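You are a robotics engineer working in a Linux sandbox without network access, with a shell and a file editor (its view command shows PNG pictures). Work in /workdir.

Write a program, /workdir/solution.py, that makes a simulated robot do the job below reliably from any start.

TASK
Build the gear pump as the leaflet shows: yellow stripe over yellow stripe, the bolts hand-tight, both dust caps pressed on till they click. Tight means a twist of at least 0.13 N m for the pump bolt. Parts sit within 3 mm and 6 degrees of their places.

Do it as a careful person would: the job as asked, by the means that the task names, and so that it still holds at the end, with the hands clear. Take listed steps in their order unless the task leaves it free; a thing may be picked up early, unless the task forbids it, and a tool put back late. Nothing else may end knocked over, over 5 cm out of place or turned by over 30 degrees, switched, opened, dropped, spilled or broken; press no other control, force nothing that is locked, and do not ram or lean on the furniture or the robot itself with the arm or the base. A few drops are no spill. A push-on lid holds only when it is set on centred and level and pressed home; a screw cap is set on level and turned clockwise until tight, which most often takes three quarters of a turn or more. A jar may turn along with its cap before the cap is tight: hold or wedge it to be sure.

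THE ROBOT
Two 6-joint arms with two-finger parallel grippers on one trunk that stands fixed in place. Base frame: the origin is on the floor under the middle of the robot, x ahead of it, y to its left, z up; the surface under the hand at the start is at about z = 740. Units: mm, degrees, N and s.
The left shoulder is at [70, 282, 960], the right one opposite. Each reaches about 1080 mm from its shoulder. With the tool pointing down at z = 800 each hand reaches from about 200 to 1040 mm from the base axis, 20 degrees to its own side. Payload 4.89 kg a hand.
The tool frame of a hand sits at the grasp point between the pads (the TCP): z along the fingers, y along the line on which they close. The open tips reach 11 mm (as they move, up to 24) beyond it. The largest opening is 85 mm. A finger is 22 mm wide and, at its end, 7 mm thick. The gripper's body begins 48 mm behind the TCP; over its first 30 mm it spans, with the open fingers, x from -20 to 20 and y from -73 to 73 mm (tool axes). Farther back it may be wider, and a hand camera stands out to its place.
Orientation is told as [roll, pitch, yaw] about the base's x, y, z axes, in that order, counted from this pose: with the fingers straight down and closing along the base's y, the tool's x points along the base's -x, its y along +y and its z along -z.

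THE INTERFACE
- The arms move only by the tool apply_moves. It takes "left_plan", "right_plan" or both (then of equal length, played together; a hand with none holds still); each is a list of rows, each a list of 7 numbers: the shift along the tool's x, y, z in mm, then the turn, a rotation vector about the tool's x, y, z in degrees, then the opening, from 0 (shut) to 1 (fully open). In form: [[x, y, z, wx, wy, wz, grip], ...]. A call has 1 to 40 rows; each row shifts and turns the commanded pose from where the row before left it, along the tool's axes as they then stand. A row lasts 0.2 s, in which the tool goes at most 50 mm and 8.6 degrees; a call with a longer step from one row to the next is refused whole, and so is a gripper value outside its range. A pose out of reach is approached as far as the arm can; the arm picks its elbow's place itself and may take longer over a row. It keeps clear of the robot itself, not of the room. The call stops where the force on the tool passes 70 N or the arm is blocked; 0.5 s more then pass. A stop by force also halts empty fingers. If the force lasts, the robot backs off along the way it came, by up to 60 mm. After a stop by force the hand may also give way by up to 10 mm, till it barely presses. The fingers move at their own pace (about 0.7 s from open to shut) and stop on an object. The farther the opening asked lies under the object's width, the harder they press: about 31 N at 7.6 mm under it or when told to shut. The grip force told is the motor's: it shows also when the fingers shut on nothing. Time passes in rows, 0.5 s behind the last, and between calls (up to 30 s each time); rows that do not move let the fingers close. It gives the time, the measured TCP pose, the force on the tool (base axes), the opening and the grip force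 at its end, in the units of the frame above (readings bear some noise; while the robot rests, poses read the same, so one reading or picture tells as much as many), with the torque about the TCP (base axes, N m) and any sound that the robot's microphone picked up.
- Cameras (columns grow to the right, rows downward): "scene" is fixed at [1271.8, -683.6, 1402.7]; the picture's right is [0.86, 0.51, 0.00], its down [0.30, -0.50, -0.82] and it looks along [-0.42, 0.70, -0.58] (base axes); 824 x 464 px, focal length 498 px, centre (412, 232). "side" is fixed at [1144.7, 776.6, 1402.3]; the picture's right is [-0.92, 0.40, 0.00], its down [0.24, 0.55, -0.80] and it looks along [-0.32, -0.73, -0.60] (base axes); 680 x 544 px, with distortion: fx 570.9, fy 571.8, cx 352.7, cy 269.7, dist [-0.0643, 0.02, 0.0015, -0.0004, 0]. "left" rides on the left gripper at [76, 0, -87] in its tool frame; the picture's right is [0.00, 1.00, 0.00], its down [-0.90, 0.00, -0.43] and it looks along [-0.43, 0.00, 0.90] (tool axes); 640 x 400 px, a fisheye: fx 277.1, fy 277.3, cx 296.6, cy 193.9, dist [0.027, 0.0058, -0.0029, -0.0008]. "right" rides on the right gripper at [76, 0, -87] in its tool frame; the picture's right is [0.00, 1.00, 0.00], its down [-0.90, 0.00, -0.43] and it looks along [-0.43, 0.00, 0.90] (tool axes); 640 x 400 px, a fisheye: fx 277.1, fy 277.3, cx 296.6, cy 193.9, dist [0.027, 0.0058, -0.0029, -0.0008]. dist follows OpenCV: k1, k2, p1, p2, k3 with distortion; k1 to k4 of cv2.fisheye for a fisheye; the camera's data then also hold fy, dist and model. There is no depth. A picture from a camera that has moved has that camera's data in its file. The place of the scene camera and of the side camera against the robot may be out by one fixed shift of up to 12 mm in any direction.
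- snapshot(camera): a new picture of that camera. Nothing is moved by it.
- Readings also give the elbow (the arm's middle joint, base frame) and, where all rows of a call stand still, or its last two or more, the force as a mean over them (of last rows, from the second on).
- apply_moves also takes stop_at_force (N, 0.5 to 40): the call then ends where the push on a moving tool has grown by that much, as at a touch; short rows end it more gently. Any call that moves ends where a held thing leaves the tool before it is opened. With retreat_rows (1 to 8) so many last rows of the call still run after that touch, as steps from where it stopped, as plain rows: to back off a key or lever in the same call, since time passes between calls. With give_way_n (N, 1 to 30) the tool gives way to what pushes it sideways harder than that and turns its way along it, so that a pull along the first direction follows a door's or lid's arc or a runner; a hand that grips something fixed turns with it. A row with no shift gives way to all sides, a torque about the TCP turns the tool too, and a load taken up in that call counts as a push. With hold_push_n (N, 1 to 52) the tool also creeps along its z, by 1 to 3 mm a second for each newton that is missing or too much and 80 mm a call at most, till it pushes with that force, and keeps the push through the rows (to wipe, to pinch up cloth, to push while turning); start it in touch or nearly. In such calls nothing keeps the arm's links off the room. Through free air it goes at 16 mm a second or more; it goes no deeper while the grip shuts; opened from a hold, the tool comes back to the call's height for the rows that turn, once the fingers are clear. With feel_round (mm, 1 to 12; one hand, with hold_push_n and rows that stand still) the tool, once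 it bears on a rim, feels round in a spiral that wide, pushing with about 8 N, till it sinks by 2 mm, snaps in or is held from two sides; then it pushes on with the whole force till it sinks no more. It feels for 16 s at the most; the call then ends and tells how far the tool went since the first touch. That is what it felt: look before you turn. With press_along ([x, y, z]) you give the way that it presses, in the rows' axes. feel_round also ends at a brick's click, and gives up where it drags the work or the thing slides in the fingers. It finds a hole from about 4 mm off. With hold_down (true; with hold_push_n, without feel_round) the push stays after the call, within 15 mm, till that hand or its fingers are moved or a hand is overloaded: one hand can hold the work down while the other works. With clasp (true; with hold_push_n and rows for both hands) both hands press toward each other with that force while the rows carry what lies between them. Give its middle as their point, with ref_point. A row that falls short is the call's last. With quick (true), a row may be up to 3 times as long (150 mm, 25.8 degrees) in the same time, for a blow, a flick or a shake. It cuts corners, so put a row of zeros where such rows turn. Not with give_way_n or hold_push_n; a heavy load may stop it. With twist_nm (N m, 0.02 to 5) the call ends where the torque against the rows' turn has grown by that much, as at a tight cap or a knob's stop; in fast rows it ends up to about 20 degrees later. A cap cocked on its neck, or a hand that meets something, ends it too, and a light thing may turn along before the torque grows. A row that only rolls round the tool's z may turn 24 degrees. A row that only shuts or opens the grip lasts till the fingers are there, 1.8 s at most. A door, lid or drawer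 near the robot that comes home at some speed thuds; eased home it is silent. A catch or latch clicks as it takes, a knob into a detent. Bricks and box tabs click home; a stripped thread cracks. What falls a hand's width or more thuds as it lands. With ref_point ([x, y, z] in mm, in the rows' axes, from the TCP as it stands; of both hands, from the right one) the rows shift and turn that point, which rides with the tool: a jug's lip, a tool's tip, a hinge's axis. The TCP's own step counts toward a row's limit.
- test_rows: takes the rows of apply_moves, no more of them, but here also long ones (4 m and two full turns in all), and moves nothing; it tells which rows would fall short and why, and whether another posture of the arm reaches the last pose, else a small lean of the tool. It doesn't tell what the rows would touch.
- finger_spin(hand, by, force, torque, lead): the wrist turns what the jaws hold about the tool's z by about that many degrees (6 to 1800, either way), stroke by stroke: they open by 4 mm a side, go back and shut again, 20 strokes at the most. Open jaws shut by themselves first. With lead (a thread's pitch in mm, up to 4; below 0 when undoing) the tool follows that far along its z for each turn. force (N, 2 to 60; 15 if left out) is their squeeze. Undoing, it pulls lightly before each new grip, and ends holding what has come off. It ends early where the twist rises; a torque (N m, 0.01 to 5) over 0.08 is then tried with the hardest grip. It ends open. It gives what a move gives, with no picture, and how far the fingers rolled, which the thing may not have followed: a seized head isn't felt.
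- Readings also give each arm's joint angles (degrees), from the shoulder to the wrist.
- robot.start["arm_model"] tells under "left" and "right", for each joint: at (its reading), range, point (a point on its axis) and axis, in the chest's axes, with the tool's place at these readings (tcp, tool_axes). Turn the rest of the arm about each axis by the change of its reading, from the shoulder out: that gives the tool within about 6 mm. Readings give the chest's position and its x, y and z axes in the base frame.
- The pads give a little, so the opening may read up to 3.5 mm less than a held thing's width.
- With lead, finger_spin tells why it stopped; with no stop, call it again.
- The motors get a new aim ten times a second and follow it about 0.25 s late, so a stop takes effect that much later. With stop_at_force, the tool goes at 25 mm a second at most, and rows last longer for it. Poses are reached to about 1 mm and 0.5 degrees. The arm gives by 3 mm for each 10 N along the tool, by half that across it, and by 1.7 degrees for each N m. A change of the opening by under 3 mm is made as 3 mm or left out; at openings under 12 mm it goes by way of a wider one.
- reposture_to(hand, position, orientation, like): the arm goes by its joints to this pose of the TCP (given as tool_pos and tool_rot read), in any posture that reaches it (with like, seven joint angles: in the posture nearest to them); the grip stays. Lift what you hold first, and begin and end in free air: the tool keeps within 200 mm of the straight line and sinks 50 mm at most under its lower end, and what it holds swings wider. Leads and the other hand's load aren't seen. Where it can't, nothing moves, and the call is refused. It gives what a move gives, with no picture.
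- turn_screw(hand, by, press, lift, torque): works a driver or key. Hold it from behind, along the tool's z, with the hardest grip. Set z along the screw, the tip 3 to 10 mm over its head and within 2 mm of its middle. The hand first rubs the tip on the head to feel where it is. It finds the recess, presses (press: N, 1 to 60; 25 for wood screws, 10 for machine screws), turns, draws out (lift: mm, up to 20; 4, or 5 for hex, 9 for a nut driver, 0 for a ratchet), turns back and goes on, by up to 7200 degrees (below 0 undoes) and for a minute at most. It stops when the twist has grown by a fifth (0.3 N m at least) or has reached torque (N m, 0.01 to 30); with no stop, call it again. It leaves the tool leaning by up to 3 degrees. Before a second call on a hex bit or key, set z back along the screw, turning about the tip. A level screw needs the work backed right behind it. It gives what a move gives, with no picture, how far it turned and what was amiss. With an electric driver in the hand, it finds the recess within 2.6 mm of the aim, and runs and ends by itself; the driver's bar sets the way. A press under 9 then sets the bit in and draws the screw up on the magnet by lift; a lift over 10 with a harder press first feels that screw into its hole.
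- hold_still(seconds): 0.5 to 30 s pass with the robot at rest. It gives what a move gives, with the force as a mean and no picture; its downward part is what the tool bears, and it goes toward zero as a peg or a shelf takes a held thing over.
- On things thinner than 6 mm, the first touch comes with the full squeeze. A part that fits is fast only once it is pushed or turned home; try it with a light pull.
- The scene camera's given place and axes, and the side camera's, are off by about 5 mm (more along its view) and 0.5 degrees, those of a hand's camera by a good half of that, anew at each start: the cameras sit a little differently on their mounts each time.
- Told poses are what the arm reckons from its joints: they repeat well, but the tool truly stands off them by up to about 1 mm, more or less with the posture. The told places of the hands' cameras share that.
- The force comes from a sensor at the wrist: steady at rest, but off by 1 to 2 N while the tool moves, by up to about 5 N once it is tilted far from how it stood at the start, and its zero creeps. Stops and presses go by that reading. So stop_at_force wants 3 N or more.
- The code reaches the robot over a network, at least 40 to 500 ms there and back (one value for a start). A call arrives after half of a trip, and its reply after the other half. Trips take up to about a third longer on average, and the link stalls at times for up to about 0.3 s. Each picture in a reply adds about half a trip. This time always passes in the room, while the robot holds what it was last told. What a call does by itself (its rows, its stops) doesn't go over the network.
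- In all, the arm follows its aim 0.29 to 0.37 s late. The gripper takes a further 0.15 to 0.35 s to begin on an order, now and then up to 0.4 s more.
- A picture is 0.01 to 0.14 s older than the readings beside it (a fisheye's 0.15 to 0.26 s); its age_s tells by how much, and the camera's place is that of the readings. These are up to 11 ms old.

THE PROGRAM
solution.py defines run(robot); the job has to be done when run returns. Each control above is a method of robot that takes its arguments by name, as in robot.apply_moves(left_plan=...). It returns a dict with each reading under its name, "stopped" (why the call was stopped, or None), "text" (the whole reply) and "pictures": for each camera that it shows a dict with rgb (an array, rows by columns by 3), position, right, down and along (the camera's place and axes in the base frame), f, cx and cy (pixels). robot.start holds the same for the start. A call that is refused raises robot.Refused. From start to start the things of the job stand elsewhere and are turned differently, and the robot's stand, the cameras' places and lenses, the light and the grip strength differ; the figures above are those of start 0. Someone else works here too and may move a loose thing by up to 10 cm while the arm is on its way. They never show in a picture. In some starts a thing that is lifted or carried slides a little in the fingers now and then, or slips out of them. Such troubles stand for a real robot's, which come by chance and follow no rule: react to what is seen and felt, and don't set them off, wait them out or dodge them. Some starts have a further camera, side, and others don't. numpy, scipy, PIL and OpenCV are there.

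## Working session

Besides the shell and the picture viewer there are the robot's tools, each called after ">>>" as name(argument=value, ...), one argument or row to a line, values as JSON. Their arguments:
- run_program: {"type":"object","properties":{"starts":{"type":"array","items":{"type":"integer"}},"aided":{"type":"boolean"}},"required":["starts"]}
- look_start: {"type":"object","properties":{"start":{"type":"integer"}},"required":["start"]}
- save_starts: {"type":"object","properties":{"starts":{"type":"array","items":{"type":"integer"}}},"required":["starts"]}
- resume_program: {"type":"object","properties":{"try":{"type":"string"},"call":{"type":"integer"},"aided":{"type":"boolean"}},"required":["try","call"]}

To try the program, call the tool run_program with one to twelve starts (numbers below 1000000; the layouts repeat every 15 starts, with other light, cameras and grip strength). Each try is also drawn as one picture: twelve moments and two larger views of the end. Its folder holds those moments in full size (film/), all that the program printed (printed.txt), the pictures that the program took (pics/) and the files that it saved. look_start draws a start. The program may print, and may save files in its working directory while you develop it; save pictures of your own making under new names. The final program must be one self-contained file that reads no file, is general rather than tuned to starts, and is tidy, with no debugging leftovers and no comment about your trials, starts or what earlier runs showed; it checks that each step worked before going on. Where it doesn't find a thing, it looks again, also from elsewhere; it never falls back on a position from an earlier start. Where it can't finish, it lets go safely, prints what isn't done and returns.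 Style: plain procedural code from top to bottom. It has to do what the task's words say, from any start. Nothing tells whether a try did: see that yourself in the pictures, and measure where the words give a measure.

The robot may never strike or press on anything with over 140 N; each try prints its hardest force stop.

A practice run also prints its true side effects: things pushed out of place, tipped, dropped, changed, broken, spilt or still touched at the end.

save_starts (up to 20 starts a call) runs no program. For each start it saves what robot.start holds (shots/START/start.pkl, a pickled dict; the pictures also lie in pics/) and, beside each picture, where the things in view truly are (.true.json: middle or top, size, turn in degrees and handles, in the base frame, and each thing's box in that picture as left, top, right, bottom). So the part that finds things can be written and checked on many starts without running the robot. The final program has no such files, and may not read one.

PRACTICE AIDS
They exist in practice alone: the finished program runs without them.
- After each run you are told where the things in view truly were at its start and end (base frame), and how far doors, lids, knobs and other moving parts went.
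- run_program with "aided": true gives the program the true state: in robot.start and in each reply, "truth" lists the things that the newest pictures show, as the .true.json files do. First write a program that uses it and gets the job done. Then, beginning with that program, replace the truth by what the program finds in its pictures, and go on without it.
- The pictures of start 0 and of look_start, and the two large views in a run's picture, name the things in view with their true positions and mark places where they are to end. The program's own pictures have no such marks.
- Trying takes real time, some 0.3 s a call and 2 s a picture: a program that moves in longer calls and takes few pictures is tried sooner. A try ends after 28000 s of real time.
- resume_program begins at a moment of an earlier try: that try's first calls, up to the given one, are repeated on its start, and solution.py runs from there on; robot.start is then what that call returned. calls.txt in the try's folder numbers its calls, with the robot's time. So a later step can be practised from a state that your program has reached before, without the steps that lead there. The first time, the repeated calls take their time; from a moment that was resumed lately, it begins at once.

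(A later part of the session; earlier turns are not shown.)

```bash
cd /workdir; cat src/40_survey.py
```

```text
# ---------------------------------------------------------------- mapping the bench

def named(*kinds):
    return [thing for thing in world["things"] if thing["kind"] in kinds]


def fitted_part(step):
    return next((thing for thing in world["things"] if thing["fitted"] == step), None)


def survey():
    """Views of the whole bench from high above it, from other places each time."""
    inward, world["surveys"] = 20 * (world["surveys"] % 3), world["surveys"] + 1
    tour = [(560, 500, 1060, 0, 0), (420, 435, 1060, 0, 0), (660, 140, 1060, 0, 0), (800, 140, 1040, 0, 0), (830, 420, 1040, 0, 0),
            (850, 400, 1030, 12, 90), (900, 380, 1000, 25, 160), (870, 150, 1000, 25, 170)]
    views = []
    for (hand, side), (x, y, z, lean, yaw) in itertools.product(SIDE.items(), tour):
        travel(hand, frame((x - inward, side * (y - inward), z + inward / 2), (0, -lean, 0)) @ pointing(-side * yaw, 0))
        views.append(look(hand))
    return views


def stands_over(thing, point, piece=0, margin=0.0):
    """Whether a point lies over one of a level thing's pieces."""
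    local, piece = carry(inverse(thing["pose"]), point), thing["pieces"][piece]
    return (abs(local - piece["middle"])[:2] < piece["half"][:2] + margin).all()


def make_rest(way="upright", floor=BENCH, on=None):
    """A way to rest at some height: on the bench, on another thing, or sunk into a hole of that."""
    return {"way": way, "floor": floor, "on": on, "sunk": top_of(on) - floor if on else 0.0}


def candidate(kind, rest, pose, score):
    """A thing as it was matched; what lies on the bench may rest on the base's foot plate."""
    if rest["floor"] == BENCH and kind in COUNTS:
        ends = carry(pose, [(0, 0, 3), (0, 0, 0.85 * height_of(kind))])
        low, high = (FOOT_PLATE * any(stands_over(base, end, 1) for base in named("base")) for end in ends)
        pose = raised(turned(pose, np.degrees((high - low) / length(ends[1] - ends[0])) * np.cross(pose[:3, 2], UP), ends[0]), low)
    return dict(make_thing(kind, pose), score=score, **rest)


def ruled_out(thing):
    return any((other["kind"], other["way"]) == (thing["kind"], thing["way"]) and length(middle_of(other) - middle_of(thing)) < 6
               for other in world["ruled out"])


def can_be(thing, neighbours):
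    """Whether a thing could rest so: well on its support, not inside another, and not where the fingers found nothing."""
    axis = carry(thing["pose"], thing["middle"] + np.linspace(0.1, 0.45, 5)[:, None] * height_of(thing["kind"]) * UP)
    low, high = world["bench"]
    return (((axis[:, :2] > low + 30) & (axis[:, :2] < high - 30)).all() and distance_to(neighbours, axis).min() > 0
            and (not thing["on"] or stands_over(thing["on"], middle_of(thing), 0, -16 if thing["sunk"] else 2))
            and not any(stands_over(other, axis[0], 0, 30) for other in named("clutter"))
            and not any(stands_over(other, axis[0]) for other in named("leaflet foot")) and not ruled_out(thing))


def add_found(chart, kind, rest):
    """Adds the best matches to the map, till the kit's count is reached, and takes them out of the chart."""
    found = []
    for score, pose in matches(chart, kind, rest["way"], rest["floor"])[:60]:
        thing = candidate(kind, rest, pose, score)
        if len(named(kind)) < COUNTS.get(kind, 1) and can_be(thing, world["things"]):
            world["things"].append(thing)
            found.append(thing)
    blank_out(chart, found)
    return found


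def carve(views, places):
    """Steps of boxes, the lowest first, that enclose what stands on these places: it ends where a view shows the mat behind."""
    chart, pieces = make_chart(views, places.min(0) - 10, places.max(0) + 10, 2), []
    layers = [ndimage.binary_opening(layer(chart, "no mat", BENCH + z) > 0.6, iterations=2) for z in range(6, 250, 6)]
    tops = 6 * np.cumprod(layers, 0).sum(0)
    low, high = np.full(2, np.inf), np.full(2, -np.inf)
    for z in range(tops.max(), 0, -6):
        solid = chart["places"][tops >= z]
        if ((solid < low) | (solid > high)).any():
            low, high = np.minimum(low, solid.min(0)), np.maximum(high, solid.max(0))
            pieces.insert(0, slab(None, *(high - low), 0, z + 3, 1, (low + high) / 2))
    return pieces


def add_clutter(chart, views):
    """Whatever else covers a good patch of the mat is an obstacle."""
    seen = sum(weight for _, weight in laid_views(chart, BENCH + 2)) > 0.05
    places = np.dstack([chart["places"], np.full(seen.shape, BENCH + 2)])
    low, high = world["bench"]
    unknown = seen & (layer(chart, "mat", BENCH + 2) < 0.35) & (distance_to(world["things"], places) > 20)
    unknown &= ((chart["places"] > low + 10) & (chart["places"] < high - 10)).all(-1)
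    patches, count = ndimage.label(ndimage.binary_opening(unknown, np.ones((7, 7))))
    for index in range(1, count + 1):
        pieces = carve(views, chart["places"][patches == index])
        world["things"] += [make_thing("clutter", flat(0, 0, BENCH), pieces)] if pieces else []


def add_leaflet(chart, views):
    """The leaflet's foot hides the mat all over its size, and the leaflet faces the bench's middle."""
    grid, feet = [(x, y, 0) for x in range(-190, 191, 20) for y in range(-80, 81, 20)], []
    for score, pose in matches(chart, "leaflet foot", "upright", BENCH):
        hidden = layer(dict(chart, places=carry(pose, grid)[None, :, :2], layers={}), "no mat", BENCH + 6).mean()
        pose = pose @ flat(0, 0, 0, 180 * ((world["bench"].mean(0) - pose[:2, 3]) @ pose[:2, 1] > 0))
        feet.append(candidate("leaflet foot", make_rest(), pose, score * hidden ** 4))
    feet = sorted((foot for foot in feet if can_be(foot, [])), key=lambda foot: -foot["score"])[:4]
    fits = [fit_resting(make_thing("leaflet", foot["pose"] @ frame(*LEAFLET_ON_FOOT)), views, [], 4, spans=(6, 4, 3, 2)) for foot in feet]
    if not fits:
        raise Trouble("the leaflet is not to be seen")
    log("leaflet", [(pose[:2, 3].round(), round(foot["score"], 2), round(share, 2)) for foot, (pose, share) in zip(feet, fits)])  # DEV
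    pose = fits[np.argmax([foot["score"] * share for foot, (_, share) in zip(feet, fits)])][0]
    world["things"] += [make_thing("leaflet foot", pose @ inverse(frame(*LEAFLET_ON_FOOT))), dict(make_thing("leaflet", pose), home=pose[:3, 3])]


def map_large_things(views):
    """Begins the map anew with the bench and room for a rail along its edges, the leaflet, the base, the racks, the plates and the clutter."""
    coarse = make_chart(views, (320, -820), (1380, 820), 6)
    patches = ndimage.label(ndimage.binary_opening(layer(coarse, "mat", BENCH + 2) > 0.4, iterations=2))[0]
    mat = coarse["places"][patches == 1 + np.argmax(np.bincount(patches.ravel(), minlength=2)[1:])]
    if len(mat) < 1000:
        raise Trouble("the bench is not to be seen")
    world["bench"], world["things"] = np.percentile(mat, (0.5, 99.5), axis=0), []
    add_leaflet(coarse, views)
    chart = make_chart(views, *world["bench"], 2.5)
    blank_out(chart, world["things"])
    for kind in ("base", "low rack", "tall rack", *PLATES):
        for thing in add_found(chart, kind, make_rest(floor=BENCH + SHELVES.get(kind, 0))):
            thing["pose"] = fit_resting(thing, views, others(thing), 5)[0]
    for plate in named("wear plate"):
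        world["things"].append(make_thing("plate stand", raised(plate["pose"], -SHELVES["wear plate"])))
    if not named("base"):
        raise Trouble("the pump's base is not to be seen")
    blank_out(coarse, world["things"])
    add_clutter(coarse, views)
    world["things"] += [make_thing("rail", flat(x, 0, BENCH), [slab(None, 70, 1800, 0, 88)]) for x in world["bench"][:, 0] + (-45, 45)]


def map_small_things(views):
    """Adds the small parts, as they stand in the rack or on the bench."""
    for rack in named("tall rack"):
        chart = make_chart(views, middle_of(rack)[:2] - 115, middle_of(rack)[:2] + 115, 1.5)
        for kind in ("idler gear", "dowel"):
            add_found(chart, kind, make_rest("upright", BENCH + SHELVES[kind], rack))
    chart = make_chart(views, *world["bench"], 2.5)
    blank_out(chart, world["things"])
    for kind in ("red cap", "blue cap", "bushing", "bolt", "drive gear"):
        for thing in add_found(chart, kind, make_rest("lying" if kind == "bolt" else "upright")):
            thing["pose"] = fit_resting(thing, views, others(thing), 2, spans=(3, 2, 1.5))[0]


# ---------------------------------------------------------------- calibration

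def varied_poses(hand, point, count):
    """Tool poses that show a point from sides, heights and parts of the picture as unlike as can be."""
    settings = np.array(list(itertools.product(range(0, 360, 30), (-30, -12, 0, 25), (-45, 0, 45), (62, 90, 135))), float)
    poses = np.array([shifted(pointing(yaw, tilt), point) @ frame((-10, aside, -far)) for yaw, tilt, aside, far in settings])
    able = strain(hand, poses, 85, obstacles(hand)) < 1.5
    if able.sum() < count:
        raise Trouble("the pump's base is out of reach")
    settings, poses = settings[able], poses[able]
    traits = np.c_[poses[:, :3, 0], 2 * poses[:, :2, 2], settings[:, 2] / 90, settings[:, 3] / 70]
    chosen = [0]
    while len(chosen) < count:
        chosen.append(np.argmax(length(traits[:, None] - traits[chosen]).min(1)))
    return sorted(poses[chosen], key=lambda pose: joints_for(hand, pose)[5])


def fit_mount(base, views):
    """Fits the camera's seat on the hand and the base's pose together. Gives how well they suit, and both."""
    mount, pose = np.eye(4), base["pose"]

    def scene(numbers):
        seat = mount @ frame(numbers[:3], numbers[3:6])
        return [(dict(view, mount=seat), pose @ flat(*numbers[6:])) for view in views]

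    for spread, spans in ((6, (14, 10, 7, 5)), (4, (5, 4, 3, 2, 1.5, 1.5))):
        numbers, share = fit_edges(base, scene, [spread] * 3 + [0.4] * 3 + [spread, spread, 1, 2], spans)
        view, pose = scene(numbers)[0]
        mount = view["mount"]
    return share, mount, pose


def stripe_evidence(pose, views):
    """Above 0 where the views show the yellow stripe on the front of a base with this pose."""
    points = carry(pose, [(STRIPE_X + x, -29, z) for x in (-2, 0, 2) for z in (48, 52, 56)])
    total = 0.0
    for view in views:
        pixels, facing = project(view, points), unit(eye_of(view) - points[4]) @ -pose[:3, 1]
        total += max(facing - 0.12, 0) * (sample(view["free"], pixels) * (likeness(sample(view["rgb"], pixels), "yellow") - 0.1)).mean()
    return total


def calibrate():
    """Each hand looks at the base from many sides, to learn where its camera sits and where the pump stands."""
    base, views = named("base")[0], []
    for hand in ("right", "left"):
        own = []
        for pose in varied_poses(hand, carry(base["pose"], (0, 0, 62)), 8):
            travel(hand, pose)
            own.append(look(hand))
        fits = [fit_mount(dict(base, pose=shifted(base["pose"], shift)), own) for shift in [0 * UP, *ring(8, 5)]]
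        share, world["mount"][hand], world["pump"][hand] = max(fits, key=lambda one: one[0])
        log("calibrated", hand, world["mount"][hand][:3, 3], turn_of(world["mount"][hand]), world["pump"][hand][:3, 3], yaw_of(world["pump"][hand]), share)  # DEV
        if share < 0.7:
            raise Trouble("the cameras could not be calibrated")
        base["pose"], views = world["pump"][hand], views + own
    half_turn = flat(0, 0, 0, 180)
    log("stripe", stripe_evidence(base["pose"], views), stripe_evidence(base["pose"] @ half_turn, views))  # DEV
    if stripe_evidence(base["pose"] @ half_turn, views) > stripe_evidence(base["pose"], views):
        world["pump"] = {hand: pose @ half_turn for hand, pose in world["pump"].items()}


def learn_the_bench():
    """Maps the bench roughly, calibrates the cameras, and maps it again. Gives True when that has worked."""
    world["things"] = [make_thing("unknown", flat(850, 0, BENCH), [slab(None, 800, 1600, 0, 215)])]
    views = survey()
    map_large_things(views)
    world["things"].append(make_thing("unknown", flat(850, 0, BENCH), [slab(None, 800, 1600, 0, 100)]))
    calibrate()
    for rack in named("tall rack"):
        views += [view for x in (-45, 45) for view in looks_at(carry(rack["pose"], (x, 0, 70)), 110, 1)]
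    map_large_things(views)
    named("base")[0]["pose"] = world["pump"]["left"]
    map_small_things(views)
    return True


# ---------------------------------------------------------------- looking closely

def stands_out(kind, on):
    colours = PIECES[kind][0]["colour"], on["pieces"][0]["colour"] or "wood"
    return length(np.subtract(*(COLOURS[colour] for colour in colours))) > 0.42


def rests_of(kind):
    """All the ways in which a loose part may rest."""
    ways = ["upright"] + ["lying"] * (kind not in PLATES) + ["upside down"] * (kind in CAPS)
    tops = named("base", "tall rack", "low rack", "plate stand", *PLATES)
    tops += [make_thing("foot plate", base["pose"], base["pieces"][1:2]) for base in named("base")]
    rests = [make_rest(way) for way in ways]
    rests += [make_rest(way, top_of(on), on) for on in tops for way in ways if stands_out(kind, on)]
    return rests + [make_rest("upright", BENCH + SHELVES[kind], rack) for rack in named("tall rack") if kind in SHELVES and kind not in PLATES]


def judge(guess, views, neighbours, **freedom):
    """Fits a resting part to the views, and notes how well its colours and its outline then suit them."""
    pose, share = fit_resting(guess, views, neighbours, **freedom)
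    colours = evidence(dict(guess, pose=pose), views, neighbours)
    if guess["sunk"] and PIECES[guess["kind"]][0]["colour"] == "grey":
        colours = max(colours, 0.25)
    if share * colours > 0.1: log("      guess", guess["kind"], guess["way"], guess["floor"], np.round(carry(pose, guess["middle"]), 1), "%.0f" % yaw_of(pose @ inverse(resting(guess["kind"], guess["way"]))), "ev %.2f share %.2f" % (colours, share))  # DEV
    return dict(guess, pose=pose, share=share, merit=share * colours)


def let_lean(guess, views, neighbours):
    """The guess itself or, where that suits the views clearly better, the same part leaning on something."""
    skin, best, fixed = skin_of(guess["kind"]), guess, [other for other in neighbours if other["kind"] not in COUNTS or other["fitted"]]
    turns = np.outer((0, 11, -11), np.cross(UP, guess["pose"][:3, 2])) if guess["way"] == "lying" else [0 * UP, *ring(11, 4, yaw_of(guess["pose"]))]
    for turn in turns if guess["way"] == "lying" or guess["kind"] in PLATES and not guess["fitted"] else []:
        pose = turned(guess["pose"], turn, middle_of(guess))
        pose = raised(pose, guess["floor"] - carry(pose, skin)[:, 2].min())
        leaning = judge(dict(guess, pose=pose), views, neighbours, lift=3.0, spans=(8, 5, 3, 2, 1.5))
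        points = carry(leaning["pose"], skin)
        depth = -min(points[:, 2].min() - BENCH, distance_to(fixed, points).min(), 0)
        differs = abs(points - carry(guess["pose"], skin))[:, 2].max() > 3
        if differs and depth < 2.5 and leaning["share"] > guess["share"] + 0.08 and leaning["merit"] > best["merit"]:
            best = dict(leaning, pose=raised(leaning["pose"], depth))
    return best


def seated_guesses(kind):
    """A part of this kind in each seat of the pump that is due for one and empty."""
    steps = itertools.takewhile(lambda step: step[0] == kind, world["steps"])
    return [dict(make_thing(kind, seat_pose(world["busy"], step)), way="upright", floor=BENCH + step[1][2], on=None,
                 sunk=step[2] - step[1][2], score=0.0, fitted=step) for step in steps if not fitted_part(step)]


def guesses_for(kind, rests, views, middle, reach, neighbours):
    """Where within reach of a place the views may show a part of this kind, the likeliest first."""
    guesses = []
    for (floor, _), alike in itertools.groupby(rests, lambda rest: (rest["floor"], id(rest["on"]))):
        alike, low, high = list(alike), middle[:2] - reach, middle[:2] + reach
        if alike[0]["on"]:
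            corners = carry(alike[0]["on"]["pose"], alike[0]["on"]["corners"])[:, :2]
            low, high = np.maximum(low, corners.min(0) - 40), np.minimum(high, corners.max(0) + 40)
        if (high - low).min() < 50:
            continue
        chart = make_chart(views, low, high, 1.5 if (high - low).max() < 300 else 2.5)
        blank_out(chart, [other for other in neighbours if top_of(other) > floor + alike[0]["sunk"] + 1])
        for rest in alike:
            found = [candidate(kind, rest, pose, score) for score, pose in matches(chart, kind, rest["way"], floor)[:60]]
            found = [guess for guess in found if can_be(guess, neighbours)][:2 if rest["on"] else 5]
            if rest["way"] == "lying" or kind == "cover":
                found += [dict(guess, pose=end_for_end(guess)) for guess in found]
            guesses += [judge(guess, views, neighbours) for guess in found]
    return sorted(guesses, key=lambda guess: -guess["merit"])


def all_guesses(kind, views, middle, reach):
    """The same for every way to rest, in the pump too."""
    seated = [judge(guess, views, world["things"], spread=0.7) for guess in seated_guesses(kind)
              if (abs(middle_of(guess)[:2] - middle[:2]) < reach).all() and not ruled_out(guess)]
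    neighbours = [other for other in world["things"] if kind not in PLATES or other["fitted"] or other["kind"] not in SMALL]
    return seated + [guess for guess in guesses_for(kind, rests_of(kind), views, middle, reach, neighbours)
                     if all(length(middle_of(guess) - middle_of(other)) > 4 for other in seated)]


def spot(thing, view):
    """Follows a part in a close view, also where it has been pushed aside. Gives whether it shows."""
    neighbours, middle = others(thing), middle_of(thing)
    best = judge(thing, [view], neighbours)
    if not thing["on"]:
        for guess in guesses_for(thing["kind"], [make_rest(thing["way"], thing["floor"])], [view], middle, 130, neighbours)[:1]:
            rival = guess["share"] > best["share"] or length(middle_of(guess) - middle) > 25
            best = guess if rival and guess["merit"] > max(1.2 * best["merit"], 0.17) else best
    shows = best["merit"] > 0.12 or best["share"] > 0.8
    keep_view(view, best, best["pose"], "spot" if shows else "lost")  # DEV
    if shows:
        thing["pose"] = best["pose"]
    return shows


def likeliest(guesses):
    return sorted(guesses, key=lambda guess: -guess["merit"] - 0.3 * guess["score"] + 0.06 * bool(guess["on"]))


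def best_guess(first, views):
    """What close views make of the place of a first guess."""
    guesses = likeliest(all_guesses(first["kind"], views, middle_of(first), 70))[:4]
    guesses += [] if first["fitted"] else [judge(first, views, world["things"])]
    return max((let_lean(guess, views, world["things"]) for guess in guesses), key=lambda guess: guess["merit"], default=first)


def confirm(guesses, count, least):
    """Looks at so many of the likeliest places from three sides each, and maps the part where it shows best. Gives it, or None."""
    places, finds = [], []
    for guess in likeliest(guesses):
        place = middle_of(guess)
        if len(places) < count and all(length(place - other) > 30 for other in places) and all(find["merit"] < 0.16 for find in finds):
            places.append(place)
            views = looks_at(place, 90, 3)
            best = best_guess(guess, views)
            for i, view in enumerate(views): keep_view(view, best, best["pose"], "found%d" % i)  # DEV
            log("   found", best["kind"], best["way"], best["floor"], middle_of(best), "axis", best["pose"][:3, 2], "merit %.2f share %.2f" % (best["merit"], best["share"]), bool(best["fitted"]), true_near(best))  # DEV
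            finds += [dict(best, confirmed=True)] if best["merit"] > least and best["share"] > 0.42 else []
    found = max(finds, key=lambda find: find["merit"], default=None)
    world["things"] += [found] if found else []
    return found


def search_everywhere(kind):
    """Looks for a part all over the bench, from other places each time. Gives it, or None."""
    places = [(x, y, BENCH) for y in (-300, 0, 300) for x in (720, 960)] + ring(60, 5)[world["surveys"] % 5]
    views = survey() + [view for place in places for view in looks_at(place, 200, 1)]
    middle = world["bench"].mean(0)
    found = confirm(all_guesses(kind, views, middle, world["bench"][1] - middle), 6, 0.08)
    if not found:
        world["ruled out"] = []
    return found


def search_near(thing):
    """Takes a part off the map, and looks for it round its last place, then farther off. Gives it, or None."""
    kind, middle = thing["kind"], middle_of(thing)
    world["things"] = others(thing)
    return confirm(all_guesses(kind, looks_at(middle, 200, 3), middle, 260), 3, 0.16) or search_everywhere(kind)
```

```bash
cd /workdir; cat src/15_arm.py src/20_motion.py
```

```text
# ---------------------------------------------------------------- the arms

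UPPER_ARM, FOREARM, WRIST_ASIDE, WRIST_AHEAD, HAND_LENGTH = 425.0, 392.0, 134.0, 100.0, 242.0
CAMERA_PLACE = np.array([76.0, 0.0, -87.0])
# The first joint is kept from swinging outward, since the room beside the robot is not mapped.
JOINT_RANGES = np.array([(-26, 120), (-60, 108), (9, 160), (-20, 250), (18, 162), (-172, 172)], float)


def shoulder_of(hand):
    return np.array([60.0, 420.0 * SIDE[hand], 960.0])


def joints_for(hand, poses):
    """The six joint angles for each tool pose; not finite where the arm cannot take it."""
    side, x, z = SIDE[hand], poses[..., :3, 0], poses[..., :3, 2]
    hub = poses[..., :3, 3] - HAND_LENGTH * z - shoulder_of(hand)
    with np.errstate(invalid="ignore"):
        heading = np.arctan2(hub[..., 1], hub[..., 0]) + side * np.arcsin(WRIST_ASIDE / length(hub[..., :2]))
        ahead = np.stack([np.cos(heading), np.sin(heading), 0 * heading], -1)
        left = np.cross(UP, ahead)
        link = unit(np.cross(z, left))
        wrist = hub - WRIST_AHEAD * link
        out, up = (wrist * ahead).sum(-1), wrist[..., 2]
        elbow = np.arccos((out ** 2 + up ** 2 - UPPER_ARM ** 2 - FOREARM ** 2) / (2 * UPPER_ARM * FOREARM))
        lift = np.arctan2(out, up) - np.arctan2(FOREARM * np.sin(elbow), UPPER_ARM + FOREARM * np.cos(elbow))
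        pitch = lift + elbow + np.arctan2(link[..., 2], (link * ahead).sum(-1))
        swing = np.pi / 2 + side * np.arctan2((z * left).sum(-1), (z * np.cross(left, link)).sum(-1))
        roll = side * np.arctan2((np.cross(link, x) * z).sum(-1), -(link * x).sum(-1))
        joints = np.degrees(np.stack([-side * heading, lift, elbow, pitch, swing, roll], -1))
    return joints


def links_of(hand, joints):
    """The tool poses for these joint angles, and balls (x, y, z, radius) that enclose the arm."""
    side, angles = SIDE[hand], np.radians(joints)[..., None]
    heading, lift, elbow, pitch, swing, roll = np.moveaxis(angles, -2, 0)
    ahead = np.concatenate([np.cos(heading), -side * np.sin(heading), 0 * heading], -1)
    left = np.cross(UP, ahead)
    inward = -side * left
    rising = ahead * np.sin(lift) + UP * np.cos(lift)
    bend = shoulder_of(hand) + UPPER_ARM * rising
    onward = ahead * np.sin(lift + elbow) + UP * np.cos(lift + elbow)
    wrist = bend + FOREARM * onward
    link = ahead * np.cos(lift + elbow - pitch) - UP * np.sin(lift + elbow - pitch)
    hub = wrist + WRIST_ASIDE * inward + WRIST_AHEAD * link
    z = np.cross(left, link) * np.sin(swing) + inward * np.cos(swing)
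    x = side * np.cross(z, link) * np.sin(roll) - link * np.cos(roll)
    poses = np.zeros(z.shape[:-1] + (4, 4))
    poses[..., :3, :], poses[..., 3, 3] = np.stack([x, np.cross(z, x), z, hub + HAND_LENGTH * z], -1), 1
    upper, fore = bend + 138 * inward, bend + 7 * inward
    tubes = [(upper - UPPER_ARM * rising, upper - 140 * rising, 54, 8), (upper - 110 * rising, upper + 19 * inward, 79, 5), (upper, upper, 79, 1),
             (fore, fore + 70 * onward, 57, 3), (fore + 100 * onward, fore + 310 * onward, 39, 9),
             (fore + 330 * onward, fore + 402 * onward, 63, 4), (wrist, wrist + 120 * inward, 44, 5),
             (hub - 118 * link, hub + 10 * link, 47, 5), (hub - 20 * z, hub + 100 * z, 44, 5)]
    balls = [np.concatenate([a + (b - a) * share, radius + 0 * heading], -1)
             for a, b, radius, count in tubes for share in np.linspace(0, 1, count)]
    return poses, np.stack(balls, -2)


def tip_reach(width):
    """How far the fingertips stand beyond the TCP at this opening."""
    return float(np.interp(width, (0, 10, 21, 34, 47, 59, 72, 85), (24, 24.4, 24.1, 23.1, 21.6, 19.4, 15.9, 10.7)))


def finger_balls(width):
    """The finger on the +y side as balls in the tool's frame: the pad, and the links behind it."""
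    y, z = width / 2, tip_reach(width)
    crank = np.interp(width, (0, 58, 85), (56, 62, 62)), np.interp(width, (0, 85), (-64, -88))
    pad = [(x, y + out, z - back, 0) for x in np.linspace(-11, 11, 5)
           for out, back in ((0, 0), (7, 0), (0, 9), (14, 7), (0, 18), (15, 18), (0, 28), (17, 28), (0, 37))]
    links = [ball for x in (-1, 1) for ball in (
        (7 * x, y + 17, z - 40, 6.5), (9 * x, y + 25.5, z - 51, 7), (14 * x, y + 7.5, z - 44.5, 6),
        (9 * x, (y + 25.5 + crank[0]) / 2, (z - 51 + crank[1]) / 2, 8), (9 * x, *crank, 9))]
    return np.array(pad, float), np.array(links)


def hand_balls(width):
    finger = np.vstack(finger_balls(width))
    body = [(x, y, -60, 12) for x in (-8, 8) for y in (-25, 0, 25)]
    body += [(0, 0, -105, 42), (-41, 0, -100, 26), (48, 0, -108, 20), (72, 0, -96, 24), (90, 0, -96, 24)]
    return np.vstack([finger, finger * (1, -1, 1, 1), body])


def within_ranges(joints):
    return ((joints > JOINT_RANGES[:, 0]) & (joints < JOINT_RANGES[:, 1])).all(-1)


def room_at(hand, joints, balls, things):
    """The least distance of the arm and these tool balls to the bench and to each thing, for each row of joint angles."""
    poses, arm = links_of(hand, joints)
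    centres = np.concatenate([arm[..., :3], balls[:, :3] @ poses[:, :3, :3].swapaxes(1, 2) + poses[:, None, :3, 3]], 1)
    radii = np.concatenate([arm[0, :, 3], balls[:, 3]])
    low, high = centres - radii[:, None], centres + radii[:, None]
    room = np.full((1 + len(things), len(joints)), 40.0)
    room[0] = low[..., 2].min(1) - BENCH
    for row, thing in zip(room[1:], things):
        corners = carry(thing["pose"], thing["corners"])
        near = low[..., 2] < corners[:, 2].max() + 40
        near[near] = ((low[near] < corners.max(0) + 40) & (high[near] > corners.min(0) - 40)).all(1)
        which, ball = np.nonzero(near)
        np.minimum.at(row, which, distance_to([thing], centres[near], 110.0) - radii[ball])
    return room


def strain(hand, poses, width, things):
    """How awkward each tool pose is, by its nearness to things and to the joints' ends; infinite where it cannot be."""
    joints = joints_for(hand, poses)
    cost, able = np.full(len(poses), np.inf), within_ranges(joints)
    if able.any():
        joints = joints[able]
        room = room_at(hand, joints, hand_balls(width), things)
        nearness = (6 / (np.maximum(room[1:], 0) + 1) ** 1.3 * (room[1:] < 25)).sum(0)
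        awkward = nearness + (14 / joints[:, 2]) ** 2 + 0.3 * (joints[:, 5] / 172) ** 4
        cost[able] = np.where(room.min(0) > 0.4, awkward, np.inf)
    return cost


def chain(stops):
    """Joint angles in small steps through these stops."""
    pace = np.array([0.7, 0.7, 1.0, 2.0, 2.0, 4.0])
    legs = [np.linspace(a, b, 2 + int((abs(b - a) / pace).sum()))[1:] for a, b in zip(stops, stops[1:])]
    return np.vstack([stops[0]] + legs)


def high_detours(first, last):
    """Joint angles by which the arm may pass over things, the plainest way first."""
    lift, fold = np.array([0, -1, 0, -1, 0, 0]), np.array([0, -0.8, 1, 0.2, 0, 0])
    lifts = sorted(itertools.product((0, 3, 6, 10, 15, 22), repeat=2), key=sum)
    detours = [[first + a * lift, last + b * lift] for a, b in lifts]
    chance = np.random.default_rng(0)
    for _ in range(120):
        a, b, c = chance.uniform(0, (12, 12, 30))
        halfway = first + chance.uniform() * (last - first) + c * lift + chance.normal(0, 20) * fold
        halfway += chance.normal(0, (12, 0, 0, 10, 10, 30))
        detours.append([first + a * lift + chance.uniform(0, 12) * fold, halfway, last + b * lift + chance.uniform(0, 12) * fold])
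    return detours


def low_detours(hand, first, last, balls, things):
    """Joint angles by which the hand keeps close over the bench, so that its load cannot fall far; the lowest way first."""
    ends = links_of(hand, np.array([first, last]))[0]
    share = np.linspace(0, 1, 8 + int(sum(gap(*ends)) / 20))[:, None]
    line = links_of(hand, first + share * (last - first))[0]
    own = (line[:, 2, :3] @ balls[:, :3].T + line[:, 2, 3:] - balls[:, 3]).min(1) - BENCH
    aside, heights, detours = unit(np.cross(UP, (ends[1] - ends[0])[:3, 3])), np.arange(12, 200, 12.0), []
    for bulge in (0, 40, -40, 80, -80, 140, -140):
        way = shifted(line, bulge * np.sin(np.pi * share) * aside - own[:, None] * UP)
        joints = joints_for(hand, np.array([raised(way, height) for height in heights]))
        free = within_ranges(joints)
        free[free] = room_at(hand, joints[free], balls, things).min(0) > 11 if free.any() else []
        floor = np.where(free.any(0), heights[free.argmax(0)], own)
        floor[[0, -1]] = own[[0, -1]]
        floor = (ndimage.maximum_filter1d(floor, 3) - 30 * (len(share) - 1) * abs(share - share.T)).max(1)
        way = shifted(way, floor[:, None] * UP)
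        detours.append((length(np.diff(way[:, :3, 3], axis=0)) @ floor[1:], joints_for(hand, way[1:-1])))
    return [detour for _, detour in sorted(detours, key=lambda pair: pair[0]) if np.isfinite(detour).all()]


def find_route(hand, start, goal, balls, things, loaded):
    """Tool poses from start to goal that keep clear of everything, or None."""
    first, last = ends = joints_for(hand, np.array([start, goal]))
    if not np.isfinite(ends).all():
        return None
    end_room = room_at(hand, ends, balls, things).min(0)
    choices = [(7, detour) for detour in low_detours(hand, first, last, balls, things)] if loaded else []
    for wanted, detour in choices + list(itertools.product((22, 8), high_detours(first, last))):
        joints = chain([first, *detour, last])
        if ((joints < np.minimum(JOINT_RANGES[:, 0], ends.min(0))) | (joints > np.maximum(JOINT_RANGES[:, 1], ends.max(0)))).any():
            continue
        poses = links_of(hand, joints)[0]
        gone = np.r_[0, np.cumsum(length(np.diff(poses[:, :3, 3], axis=0)))]
        need = np.minimum(*(room - 1.5 + 0.25 * np.maximum(way - 50, 0) for room, way in zip(end_room, (gone, gone[-1] - gone))))
        if (room_at(hand, joints, balls, things).min(0) > np.minimum(need, wanted)).all():
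            return poses
    return None


# ---------------------------------------------------------------- talking to the robot

def note(reply):
    world["reply"] = reply
    world["sounds"] += str(reply.get("heard", ""))
    return reply


def tool_pose(hand):
    reply = world["reply"]
    pose = frame(reply[hand + "_tool_pos"])
    pose[:3, :3] = Rotation.from_euler("xyz", reply[hand + "_tool_rot"], degrees=True).as_matrix()
    return pose @ DOWN


def opening(hand):
    return world["reply"][hand + "_width"]


def play(hand, poses, **options):
    """Runs the commanded pose through these poses. Gives False where the robot stopped early."""
    for first in range(0, len(poses), 40):
        way = np.array([world["aim"][hand], *poses[first:first + 40]])
        steps = inverse(way[:-1]) @ way[1:]
        rows = np.c_[steps[:, :3, 3], turn_of(steps), np.full(len(steps), min(world["grip"][hand] / 85, 1))]
        reply = note(world["robot"].apply_moves(**{hand + "_plan": rows.tolist()}, **options))
        world["aim"][hand], reached = way[-1], tool_pose(hand)
        if reply["stopped"] or "hold_push_n" in options:
            line = unit(way[-1, :3, 3] - way[0, :3, 3])
            on_line = shifted(way[-1], line * ((reached - way[-1])[:3, 3] @ line))
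            distance, angle = gap(on_line, reached)
            world["aim"][hand] = on_line if "stop_at_force" in options and distance < 1.5 and angle < 2 else reached
        if "blocked" in str(reply["stopped"]):
            raise Trouble("the arm was blocked")
        if reply["stopped"]:
            return False
    return True


def take_up_drift(hand):
    """In free air: draws the reckoned commanded pose toward the measured one."""
    aim, reached = world["aim"][hand], tool_pose(hand)
    distance, angle = gap(aim, reached)
    share = 1.0 if distance > 1.5 or angle > 1.2 else 0.4
    world["aim"][hand] = shifted(aim @ frame(turn=share * turn_of(inverse(aim) @ reached)), share * (reached - aim)[:3, 3])


def glide(hand, pose, step=15.0):
    """A straight move through free air."""
    if not play(hand, between(world["aim"][hand], pose, step)):
        raise Trouble("the arm was stopped on its way")
    take_up_drift(hand)


def feel(hand, pose, push, step=3.0):
    """A straight move that ends at a touch. Gives the distance that is left."""
    start = world["aim"][hand]
    play(hand, between(start, pose, step), stop_at_force=push)
    return (pose - tool_pose(hand))[:3, 3] @ unit((pose - start)[:3, 3])


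def press(hand, poses, push, **options):
    """Runs through these poses while pushing straight down."""
    play(hand, poses, hold_push_n=push, press_along=(-world["aim"][hand][2, :3]).tolist(), **options)


def set_grip(hand, width):
    world["grip"][hand] = width
    play(hand, [world["aim"][hand]])


def obstacles(hand, *spared):
    """What this hand has to keep clear of, the other arm's resting place included."""
    idle_arm = make_thing("arm", flat(400, -530 * SIDE[hand], 1060), [slab(None, 700, 300, 0, 450)])
    return others(world["held"] and world["held"]["thing"], *spared) + [idle_arm]


def carried_balls(hand):
    """Balls that enclose the hand and what it holds."""
    held = world["held"]
    if not held:
        return np.vstack([hand_balls(opening(hand)), hand_balls(world["grip"][hand])])
    skin = carry(held["pose"], skin_of(held["thing"]["kind"]))
    return np.vstack([hand_balls(opening(hand)), np.c_[skin, np.zeros(len(skin))]])


def parking_pose(hand):
    return flat(600, 520 * SIDE[hand], 1090) @ DOWN


def route_to(hand, goal):
    """A free way to a pose, if need be by way of the hand's parking place."""
    start, balls, things = world["aim"][hand], carried_balls(hand), obstacles(hand)
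    for stops in ([start, goal], [start, parking_pose(hand), goal]):
        legs = [find_route(hand, a, b, balls, things, bool(world["held"])) for a, b in zip(stops, stops[1:])]
        if all(leg is not None for leg in legs):
            return np.concatenate(legs)
    raise Trouble("no free way for the arm")


def travel(hand, goal):
    """Takes the hand to a pose round everything, slowly at both ends. The other arm makes room first."""
    if world["busy"] not in (None, hand):
        park(world["busy"])
    world["busy"] = hand
    route = route_to(hand, goal)
    distance, angle = gap(route[:-1], route[1:])
    gone = np.cumsum(distance)
    pace, turn_pace = (18, 6) if world["held"] else (36, 7.5)
    rows = np.cumsum(np.maximum(distance / np.minimum(pace, 8 + 0.35 * np.minimum(gone, gone[-1] - gone)), angle / turn_pace))
    chosen = [route[0]] + [route[1:][rows <= row][-1] for row in np.arange(1, rows[-1]) if rows[0] <= row] + [goal]
    if not play(hand, [pose for a, b in zip(chosen, chosen[1:]) for pose in between(a, b, 48, 8.4)]):
        raise Trouble("the arm was stopped on its way")
    take_up_drift(hand)
    distance, angle = gap(world["aim"][hand], goal)
    if distance > 15 or angle > 8:
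        raise Trouble("the arm fell short")
    if distance > 1.5 or angle > 1.2:
        glide(hand, goal)


def park(hand):
    travel(hand, parking_pose(hand))
    world["busy"] = None


def easiest(hand, poses, width, extra=0.0):
    """The tool pose that is least awkward and near at hand, with its cost."""
    with np.errstate(invalid="ignore"):
        far = np.nan_to_num(abs(joints_for(hand, poses) - joints_for(hand, world["aim"][hand])).max(1))
    cost = strain(hand, poses, width, obstacles(hand)) + far / 400 + extra
    return poses[np.argmin(cost)], cost.min()


def look(hand):
    note(world["robot"].hold_still(seconds=0.5))
    picture = world["robot"].snapshot(camera=hand)["pictures"][hand]
    return make_view(hand, picture, tool_pose(hand), opening(hand))


def slant_of(poses, point):
    """The tangent of the angle from the vertical under which the hand's camera sees a point given in the tool's frame."""
    ray = poses[..., :3, :3] @ (np.array(point) - CAMERA_PLACE)
    return length(ray[..., :2]) / np.maximum(-ray[..., 2], 1)


def viewpoint(hand, point, distance, views):
    """A tool pose for a steep look at a point, from farther off if need be and unlike these views, with its cost."""
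    settings = np.array(list(itertools.product(range(0, 360, 15), (-55, -45, -35, -25, -12, 0, 15, 30), (0, 50, 110))))
    poses = np.array([shifted(pointing(yaw, tilt), point) @ frame((0, 0, -distance - more)) for yaw, tilt, more in settings])
    rays = unit(poses[:, :3, :3] @ CAMERA_PLACE + poses[:, :3, 3] - point)
    alike = sum(3 * np.maximum(1 - length(rays - unit(eye_of(view) - point)) / 0.7, 0) for view in views)
    return easiest(hand, poses, 85, slant_of(poses, (0, 0, distance)) ** 2 + alike + settings[:, 2] / 20)


def looks_at(point, distance, count, hands=SIDE):
    """Views of a point from unlike sides, each by whichever of these hands has the better one."""
    views = []
    for _ in range(count):
        pose, cost, hand = min(((*viewpoint(hand, point, distance, views), hand) for hand in hands),
                               key=lambda choice: choice[1] + 1.5 * (choice[2] != world["busy"]))
        if not np.isfinite(cost):
            raise Trouble("no place to look from")
        travel(hand, pose)
        if world["grip"][hand] < 85:
            set_grip(hand, 85)
        views.append(look(hand))
    return views
```

```bash
cd /workdir; cat src/10_geometry.py; cat tools/devhooks.py; ls runs | tail -50 | tr '\n' ' '
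```

```text
# ---------------------------------------------------------------- poses and solids

def frame(position=(0, 0, 0), turn=(0, 0, 0)):
    """A 4 x 4 pose from a position and a rotation vector."""
    pose = np.eye(4)
    pose[:3, :3] = cv2.Rodrigues(np.radians(np.array(turn, float)))[0]
    pose[:3, 3] = position
    return pose


def flat(x, y, z, yaw=0.0):
    return frame((x, y, z), (0, 0, yaw))


def pointing(yaw, tilt):
    """The tool pointing down, its fingers swung by tilt away from its camera's side."""
    return flat(0, 0, 0, yaw) @ frame(turn=(0, -tilt, 0)) @ DOWN


def inverse(pose):
    return np.linalg.inv(pose)


def carry(pose, points):
    return np.asarray(points, float) @ pose[:3, :3].T + pose[:3, 3]


def shifted(pose, shift):
    moved = pose.copy()
    moved[..., :3, 3] += shift
    return moved


def raised(pose, height):
    return shifted(pose, (0, 0, height))


def turned(pose, turn, about):
    """The pose after a turn, given in the base's axes, about a point."""
    return frame(about, turn) @ shifted(pose, -np.asarray(about))


def turn_of(pose):
    return np.degrees(Rotation.from_matrix(pose[..., :3, :3]).as_rotvec())


def yaw_of(pose):
    return np.degrees(np.arctan2(pose[1, 0], pose[0, 0]))


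def length(vector):
    return np.sqrt(np.einsum("...i,...i", vector, vector))


def unit(vector):
    return vector / (length(vector)[..., None] + 1e-12)


def ring(radius, count, start=0.0):
    angles = np.radians(start + np.arange(count) * 360 / count)
    return radius * np.stack([np.cos(angles), np.sin(angles), 0 * angles], 1)


def gap(a, b):
    """Distance and angle between two poses."""
    return length(a[..., :3, 3] - b[..., :3, 3]), length(turn_of(inverse(a) @ b))


def between(a, b, step, turn_step=7.0):
    """Poses along the straight way from a to b, without a and with b."""
    distance, angle = gap(a, b)
    count = int(max(1, np.ceil(distance / step), np.ceil(angle / turn_step)))
    turn, shift = turn_of(inverse(a) @ b), b[:3, 3] - a[:3, 3]
    return [shifted(a @ frame(turn=turn * share), shift * share) for share in np.arange(1, count + 1) / count]


def make_thing(kind, pose, pieces=None):
    pieces = pieces or PIECES[kind]
    low = np.min([piece["middle"] - piece["half"] for piece in pieces], 0)
    high = np.max([piece["middle"] + piece["half"] for piece in pieces], 0)
    return {"kind": kind, "pose": pose, "pieces": pieces, "fitted": False, "middle": (low + high) / 2,
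            "corners": np.array(list(itertools.product(*zip(low, high))))}


def middle_of(thing):
    return carry(thing["pose"], thing["middle"])


def end_for_end(thing):
    """The thing's pose after a half turn about the vertical through its middle."""
    return turned(thing["pose"], 180 * UP, middle_of(thing))


def top_of(thing):
    """The height of the upper face of a level thing's first piece."""
    body = thing["pieces"][0]
    return carry(thing["pose"], body["middle"])[2] + body["half"][2]


def height_of(kind):
    return max(piece["middle"][2] + piece["half"][2] for piece in PIECES[kind])


def others(*things):
    return [thing for thing in world["things"] if not any(thing is one for one in things)]


def piece_distance(piece, points):
    over = abs(points - piece["middle"]) - piece["half"]
    x, y, z = over[..., 0] + piece["corner"], over[..., 1] + piece["corner"], over[..., 2]
    side = np.hypot(np.maximum(x, 0), np.maximum(y, 0)) + np.minimum(np.maximum(x, y), 0) - piece["corner"]
    return np.hypot(np.maximum(side, 0), np.maximum(z, 0)) + np.minimum(np.maximum(side, z), 0)


def distance_to(things, points, far=90.0):
    """Each point's distance to the nearest of these things, below 0 inside."""
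    nearest = np.full(points.shape[:-1], far)
    for thing in things:
        corners = carry(thing["pose"], thing["corners"])
        near = np.ones(nearest.shape, bool)
        for axis, (low, high) in enumerate(zip(corners.min(0) - far, corners.max(0) + far)):
            near &= (points[..., axis] > low) & (points[..., axis] < high)
        if near.any():
            local = carry(inverse(thing["pose"]), points[near])
            nearest[near] = np.min([nearest[near]] + [piece_distance(piece, local) for piece in thing["pieces"]], 0)
    return nearest


def rim_of(piece, spacing):
    """Points round a piece at the height of its middle, with the way outward at each."""
    corner, (x, y) = piece["corner"], piece["half"][:2] - piece["corner"]
    points, outward = [], []
    for quarter, centre in enumerate(np.array([(x, y, 0), (-x, y, 0), (-x, -y, 0), (x, -y, 0)])):
        count = int(np.ceil(2.5 * corner / spacing))
        ways = ring(1, 4 * count, 45 / count)[quarter * count:(quarter + 1) * count]
        side, reach = ring(1, 4)[quarter], (y, x)[quarter % 2]
        steps = int(np.ceil(2 * reach / spacing))
        back = (np.arange(steps)[:, None] + 0.5) * 2 * reach / max(steps, 1) * np.cross(side, UP)
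        points += [centre + corner * side + back, centre + corner * ways]
        outward += [np.tile(side, (len(back), 1)), ways]
    return piece["middle"] + np.vstack(points), np.vstack(outward)


def skin_of(kind):
    """Points on a part's sides and underside, in its own frame."""
    points = []
    for piece in PIECES[kind]:
        rim, half = rim_of(piece, 14)[0], piece["half"][2] * UP
        points += [rim + share * half for share in np.linspace(-1, 1, 2 + int(half[2] / 8))]
        points += [piece["middle"] + share * (rim - piece["middle"]) - half for share in (0.2, 0.6) if piece["half"][0] > 12]
    return np.vstack(points)


def resting(kind, way):
    """How a thing rests on a level surface at z = 0."""
    if way == "lying" and kind == "bolt":
        return frame((-38, 0, 4.6), (0, 85.2, 0))
    if way == "lying":
        return frame((-height_of(kind) / 2, 0, max(piece["half"][0] for piece in PIECES[kind])), (0, 90, 0))
    return frame((0, 0, height_of(kind)), (180, 0, 0)) if way == "upside down" else np.eye(4)


# ---- development hooks
import os, sys, json, pickle, time, traceback
np.set_printoptions(precision=2, suppress=True, linewidth=200)
DEV = {"calls": 0, "last_move": 0, "log": None, "truth": [], "n": 0, "troubles": [], "pics": 0}
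NAMES = {'bronze bushing': 'bushing', 'dowel pin': 'dowel', 'gear housing': 'housing', 'pump cover': 'cover', 'blue dust cap': 'blue cap', 'red dust cap': 'red cap', 'pump bolt': 'bolt'}


def log(*a):
    if DEV["log"] is None:
        DEV["log"] = open("log.txt", "a")
    print("%4d %6.0f" % (DEV["calls"], world["reply"].get("t", 0)), *a, file=DEV["log"], flush=True)


class Watch:
    def __init__(self, robot):
        self.robot, self.start, self.Refused = robot, robot.start, robot.Refused

    def __getattr__(self, name):
        def call(**k):
            DEV["calls"] += 1
            r = getattr(self.robot, name)(**k)
            if name == "apply_moves":
                DEV["last_move"] = DEV["calls"]
            if name == "snapshot":
                DEV["pics"] += 1
            if r.get("truth"):
                DEV["truth"] = r["truth"]
            if r.get("heard") or (r.get("stopped") and not k.get("stop_at_force")) or (r.get("stopped") and "push" not in r["stopped"] and "force" not in r["stopped"]):
                log("   !!", name, "stopped:", r.get("stopped"), "heard:", r.get("heard"), r.get((world["busy"] or "left") + "_tool_pos") if "left the" in str(r.get("stopped")) else "")
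            odd = {key: v for key, v in r.items() if "reach" in key or "short" in key or "leant" in key}
            if odd:
                log("   !!", odd)
            return r
        return call


def watch(robot):
    return Watch(robot)


def true_near(thing):
    T = DEV["truth"]
    T = T.get("things", []) if isinstance(T, dict) else T
    T = [t for t in T if isinstance(t, dict) and NAMES.get(t.get("name"), t.get("name")) == thing["kind"] and "centre" in t]
    t = min(T, key=lambda t: length(np.array(t["centre"]) - middle_of(thing)), default=None)
    return "true %s%s" % (np.array(t["centre"]), " tilt %s" % t["tilt"] if t["tilt"] else "") if t else ""


def log_true(thing, tool, pose):
    T = DEV["truth"]
    T = T.get("things", []) if isinstance(T, dict) else T
    T = [t for t in T if NAMES.get(t.get("name"), t.get("name")) == thing["kind"]]
    mid = carry(tool @ pose, thing["middle"])
    if T:
        t = min(T, key=lambda t: length(np.array(t["centre"]) - mid))
        off = np.array(t["centre"]) - mid
        log("   true in hand: world", off, "tool", off @ tool[:3, :3], "tilt", t["tilt"], "SLID" if 1.9 < length(off) < 40 else "")


def log_trouble():
    tb = traceback.extract_tb(sys.exc_info()[2])
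    text = str(sys.exc_info()[1]) + " @ " + ">".join(f.name for f in tb[1:]) + ("" if sys.exc_info()[0] is Trouble else " CRASH " + traceback.format_exc())
    DEV["troubles"].append((len(STEPS) - len(world["steps"]), text))
    log("  TROUBLE", text)


def log_map():
    for t in world["things"]:
        log("  map", t["kind"], middle_of(t), "%.0f" % yaw_of(t["pose"]), "%.2f" % t.get("score", 0))


def keep_view(view, thing, pose, name):
    points = outline_of(thing, pose, eye_of(view), [])[0]
    if not len(points):
        return
    uv = project(view, carry(pose, points))
    c, h = (uv.min(0) + uv.max(0)) / 2, (uv.max(0) - uv.min(0)).max() / 2 + 12
    s = 200 / h
    M = np.array([[s, 0, -(c[0] - h) * s], [0, s, -(c[1] - h) * s]])
    im = cv2.warpAffine(np.ascontiguousarray(np.clip(view["rgb"] * (105, 125, 110), 0, 255).astype(np.uint8)[:, :, ::-1]), M, (400, 400), flags=cv2.INTER_CUBIC)
    for q in uv @ M[:, :2].T + M[:, 2]:
        cv2.circle(im, (int(round(q[0])), int(round(q[1]))), 1, (255, 0, 255), -1)
    cv2.imwrite("v%04d_%s_%s.jpg" % (DEV["calls"], name, thing["kind"].replace(" ", "")), im)


def state():
    return {k: v for k, v in world.items() if k not in ("robot", "reply")}


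def checkpoint(n):
    if DEV["last_move"] != DEV["calls"]:
        play(world["busy"] or "left", [world["aim"][world["busy"] or "left"]])
    pickle.dump((state(), DEV["calls"]), open("w%02d.pkl" % n if n >= 0 else "wmap.pkl", "wb"))
    log("STEP", n, world["steps"][0][0], "cpu %.0f" % time.process_time())
    if n == DEV.get("stop"):
        raise Trouble("dev stop")


def resumed():
    if os.path.exists("/workdir/dev.json"):
        DEV.update(json.load(open("/workdir/dev.json")))
    if world["reply"].get("t", 0) < 1:
        return False
    for path in DEV["resume"].split():
        saved, DEV["calls"] = pickle.load(open(path, "rb"))
        if all(gap(saved["aim"][h], tool_pose(h))[0] < 2.5 for h in SIDE):
            break
    log("resumed", path)
    DEV["skip early"] = "wmap" not in path
    DEV["last_move"] = DEV["calls"]
    world.update(saved)
    upgrade()
    return True


def upgrade():
    world.setdefault("surveys", 1)
    for t in world["things"]:
        if t["kind"] == "base":
            t["pieces"] = PIECES["base"]
        if "floor" in t and "on" not in t:
            t.update(make_rest(t["way"], t["floor"], named("tall rack")[0] if t["floor"] > BENCH + 20 and not t["fitted"] else None))
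    if not named("rail"):
        world["things"] += [make_thing("rail", flat(x, 0, BENCH), [slab(None, 70, 1800, 0, 88)]) for x in world["bench"][:, 0] + (-45, 45)]


def summary():
    log("END", len(world["steps"]), "left; pics", DEV["pics"], "cpu %.0f" % time.process_time())


_look = look


def look(hand):
    view = _look(hand)
    DEV["n"] += 1
    pickle.dump({"hand": hand, "tool": tool_pose(hand), "width": opening(hand), "state": state(), "truth": DEV["truth"]}, open("s%04d.pkl" % DEV["calls"], "wb"))
    return view


_learn_the_bench, _fetch_early, _do_step, _check_the_map = learn_the_bench, fetch_early, do_step, check_the_map


def learn_the_bench():
    if not resumed():
        _learn_the_bench()
        log_map()
        checkpoint(-1)
    return True


def check_the_map():
    if not DEV.get("skip early"):
        _check_the_map()


def fetch_early():
    if not DEV.get("skip early"):
        _fetch_early()
    if DEV.get("only early"):
        world["steps"] = []


def do_step(step):
    global PATIENCE
    checkpoint(len(STEPS) - len(world["steps"]))
    if not DEV.get("inject"):
        return _do_step(step)
    PATIENCE, DEV["armed"] = 2, int(RNG.uniform() < DEV["inject"].get(step[0], DEV["inject"]["all"])) * DEV.get("again", 1)
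    if DEV.get("from"):
        DEV.setdefault("first", DEV["from"][RNG.integers(len(DEV["from"]))])
        DEV["armed"] *= STEPS.index(step) >= DEV["first"]
    try:
        _do_step(step)
    except Trouble:
        log("  GAVE UP")
        if step[0] in PLATES or "gear" in step[0]:
            raise
        if loose(step[0]):
            lost = [t for t in loose(step[0]) if t.get("confirmed")]
            for t in lost[:1]:
                t["kind"] = "lost"


RNG = np.random.default_rng()
_play, _finish_part = play, finish_part


def play(hand, poses, **options):
    if DEV.get("armed") and world["held"] and sys._getframe(1).f_code.co_name == "travel" and (not DEV.get("near") or sys._getframe(2).f_code.co_name == "fit"):
        DEV["armed"] -= 1
        world["troubles"] = []
        k, grip = int(RNG.integers(len(poses))), world["grip"][hand]
        if DEV.get("near"):
            k = int(RNG.choice(np.nonzero(length(((np.array(poses) @ world["held"]["pose"])[:, :2, 3] - world["pump"][hand][:2, 3])) < DEV["near"])[0]))
        if k > 36:
            _play(hand, poses[:k - 30])
            poses, k = poses[k - 30:], 30
        way = np.array([world["aim"][hand], *poses[:k + 3]])
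        steps = inverse(way[:-1]) @ way[1:]
        grips = np.where(np.arange(len(steps)) < k, grip, world["held"]["grip"]["width"] + 12)
        note(world["robot"].apply_moves(**{hand + "_plan": np.c_[steps[:, :3, 3], turn_of(steps), np.minimum(grips / 85, 1)].tolist()}))
        world["aim"][hand], world["grip"][hand] = tool_pose(hand), grips[-1]
        set_grip(hand, grips[-1] + 5)
        log("   INJECT", (tool_pose(hand) @ world["held"]["pose"])[:3, 3], "pump", (inverse(world["pump"][hand]) @ tool_pose(hand) @ world["held"]["pose"])[:3, 3])
        set_grip(hand, grip)
        return False
    return _play(hand, poses, **options)


def finish_part(step):
    if DEV.get("inject") and step[0] == "bolt":
        return True
    return _finish_part(step)
033_start65 033_start66 033_start67 033_start68 033_start69 033_start70 033_start73 034_start75 034_start76 034_start77 034_start78 034_start79 034_start80 034_start81 034_start82 034_start83 034_start84 034_start85 034_start88 035_start100 035_start101 035_start103 035_start90 035_start92 035_start93 035_start94 035_start95 035_start96 035_start97 035_start98 035_start99 036_start105 036_start106 036_start107 036_start108 036_start109 036_start110 036_start112 036_start113 036_start114 036_start115 036_start116 036_start118 037_start112 038_start112 039_start112 040_start112 041_start112 042_start112 043_start112 
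```

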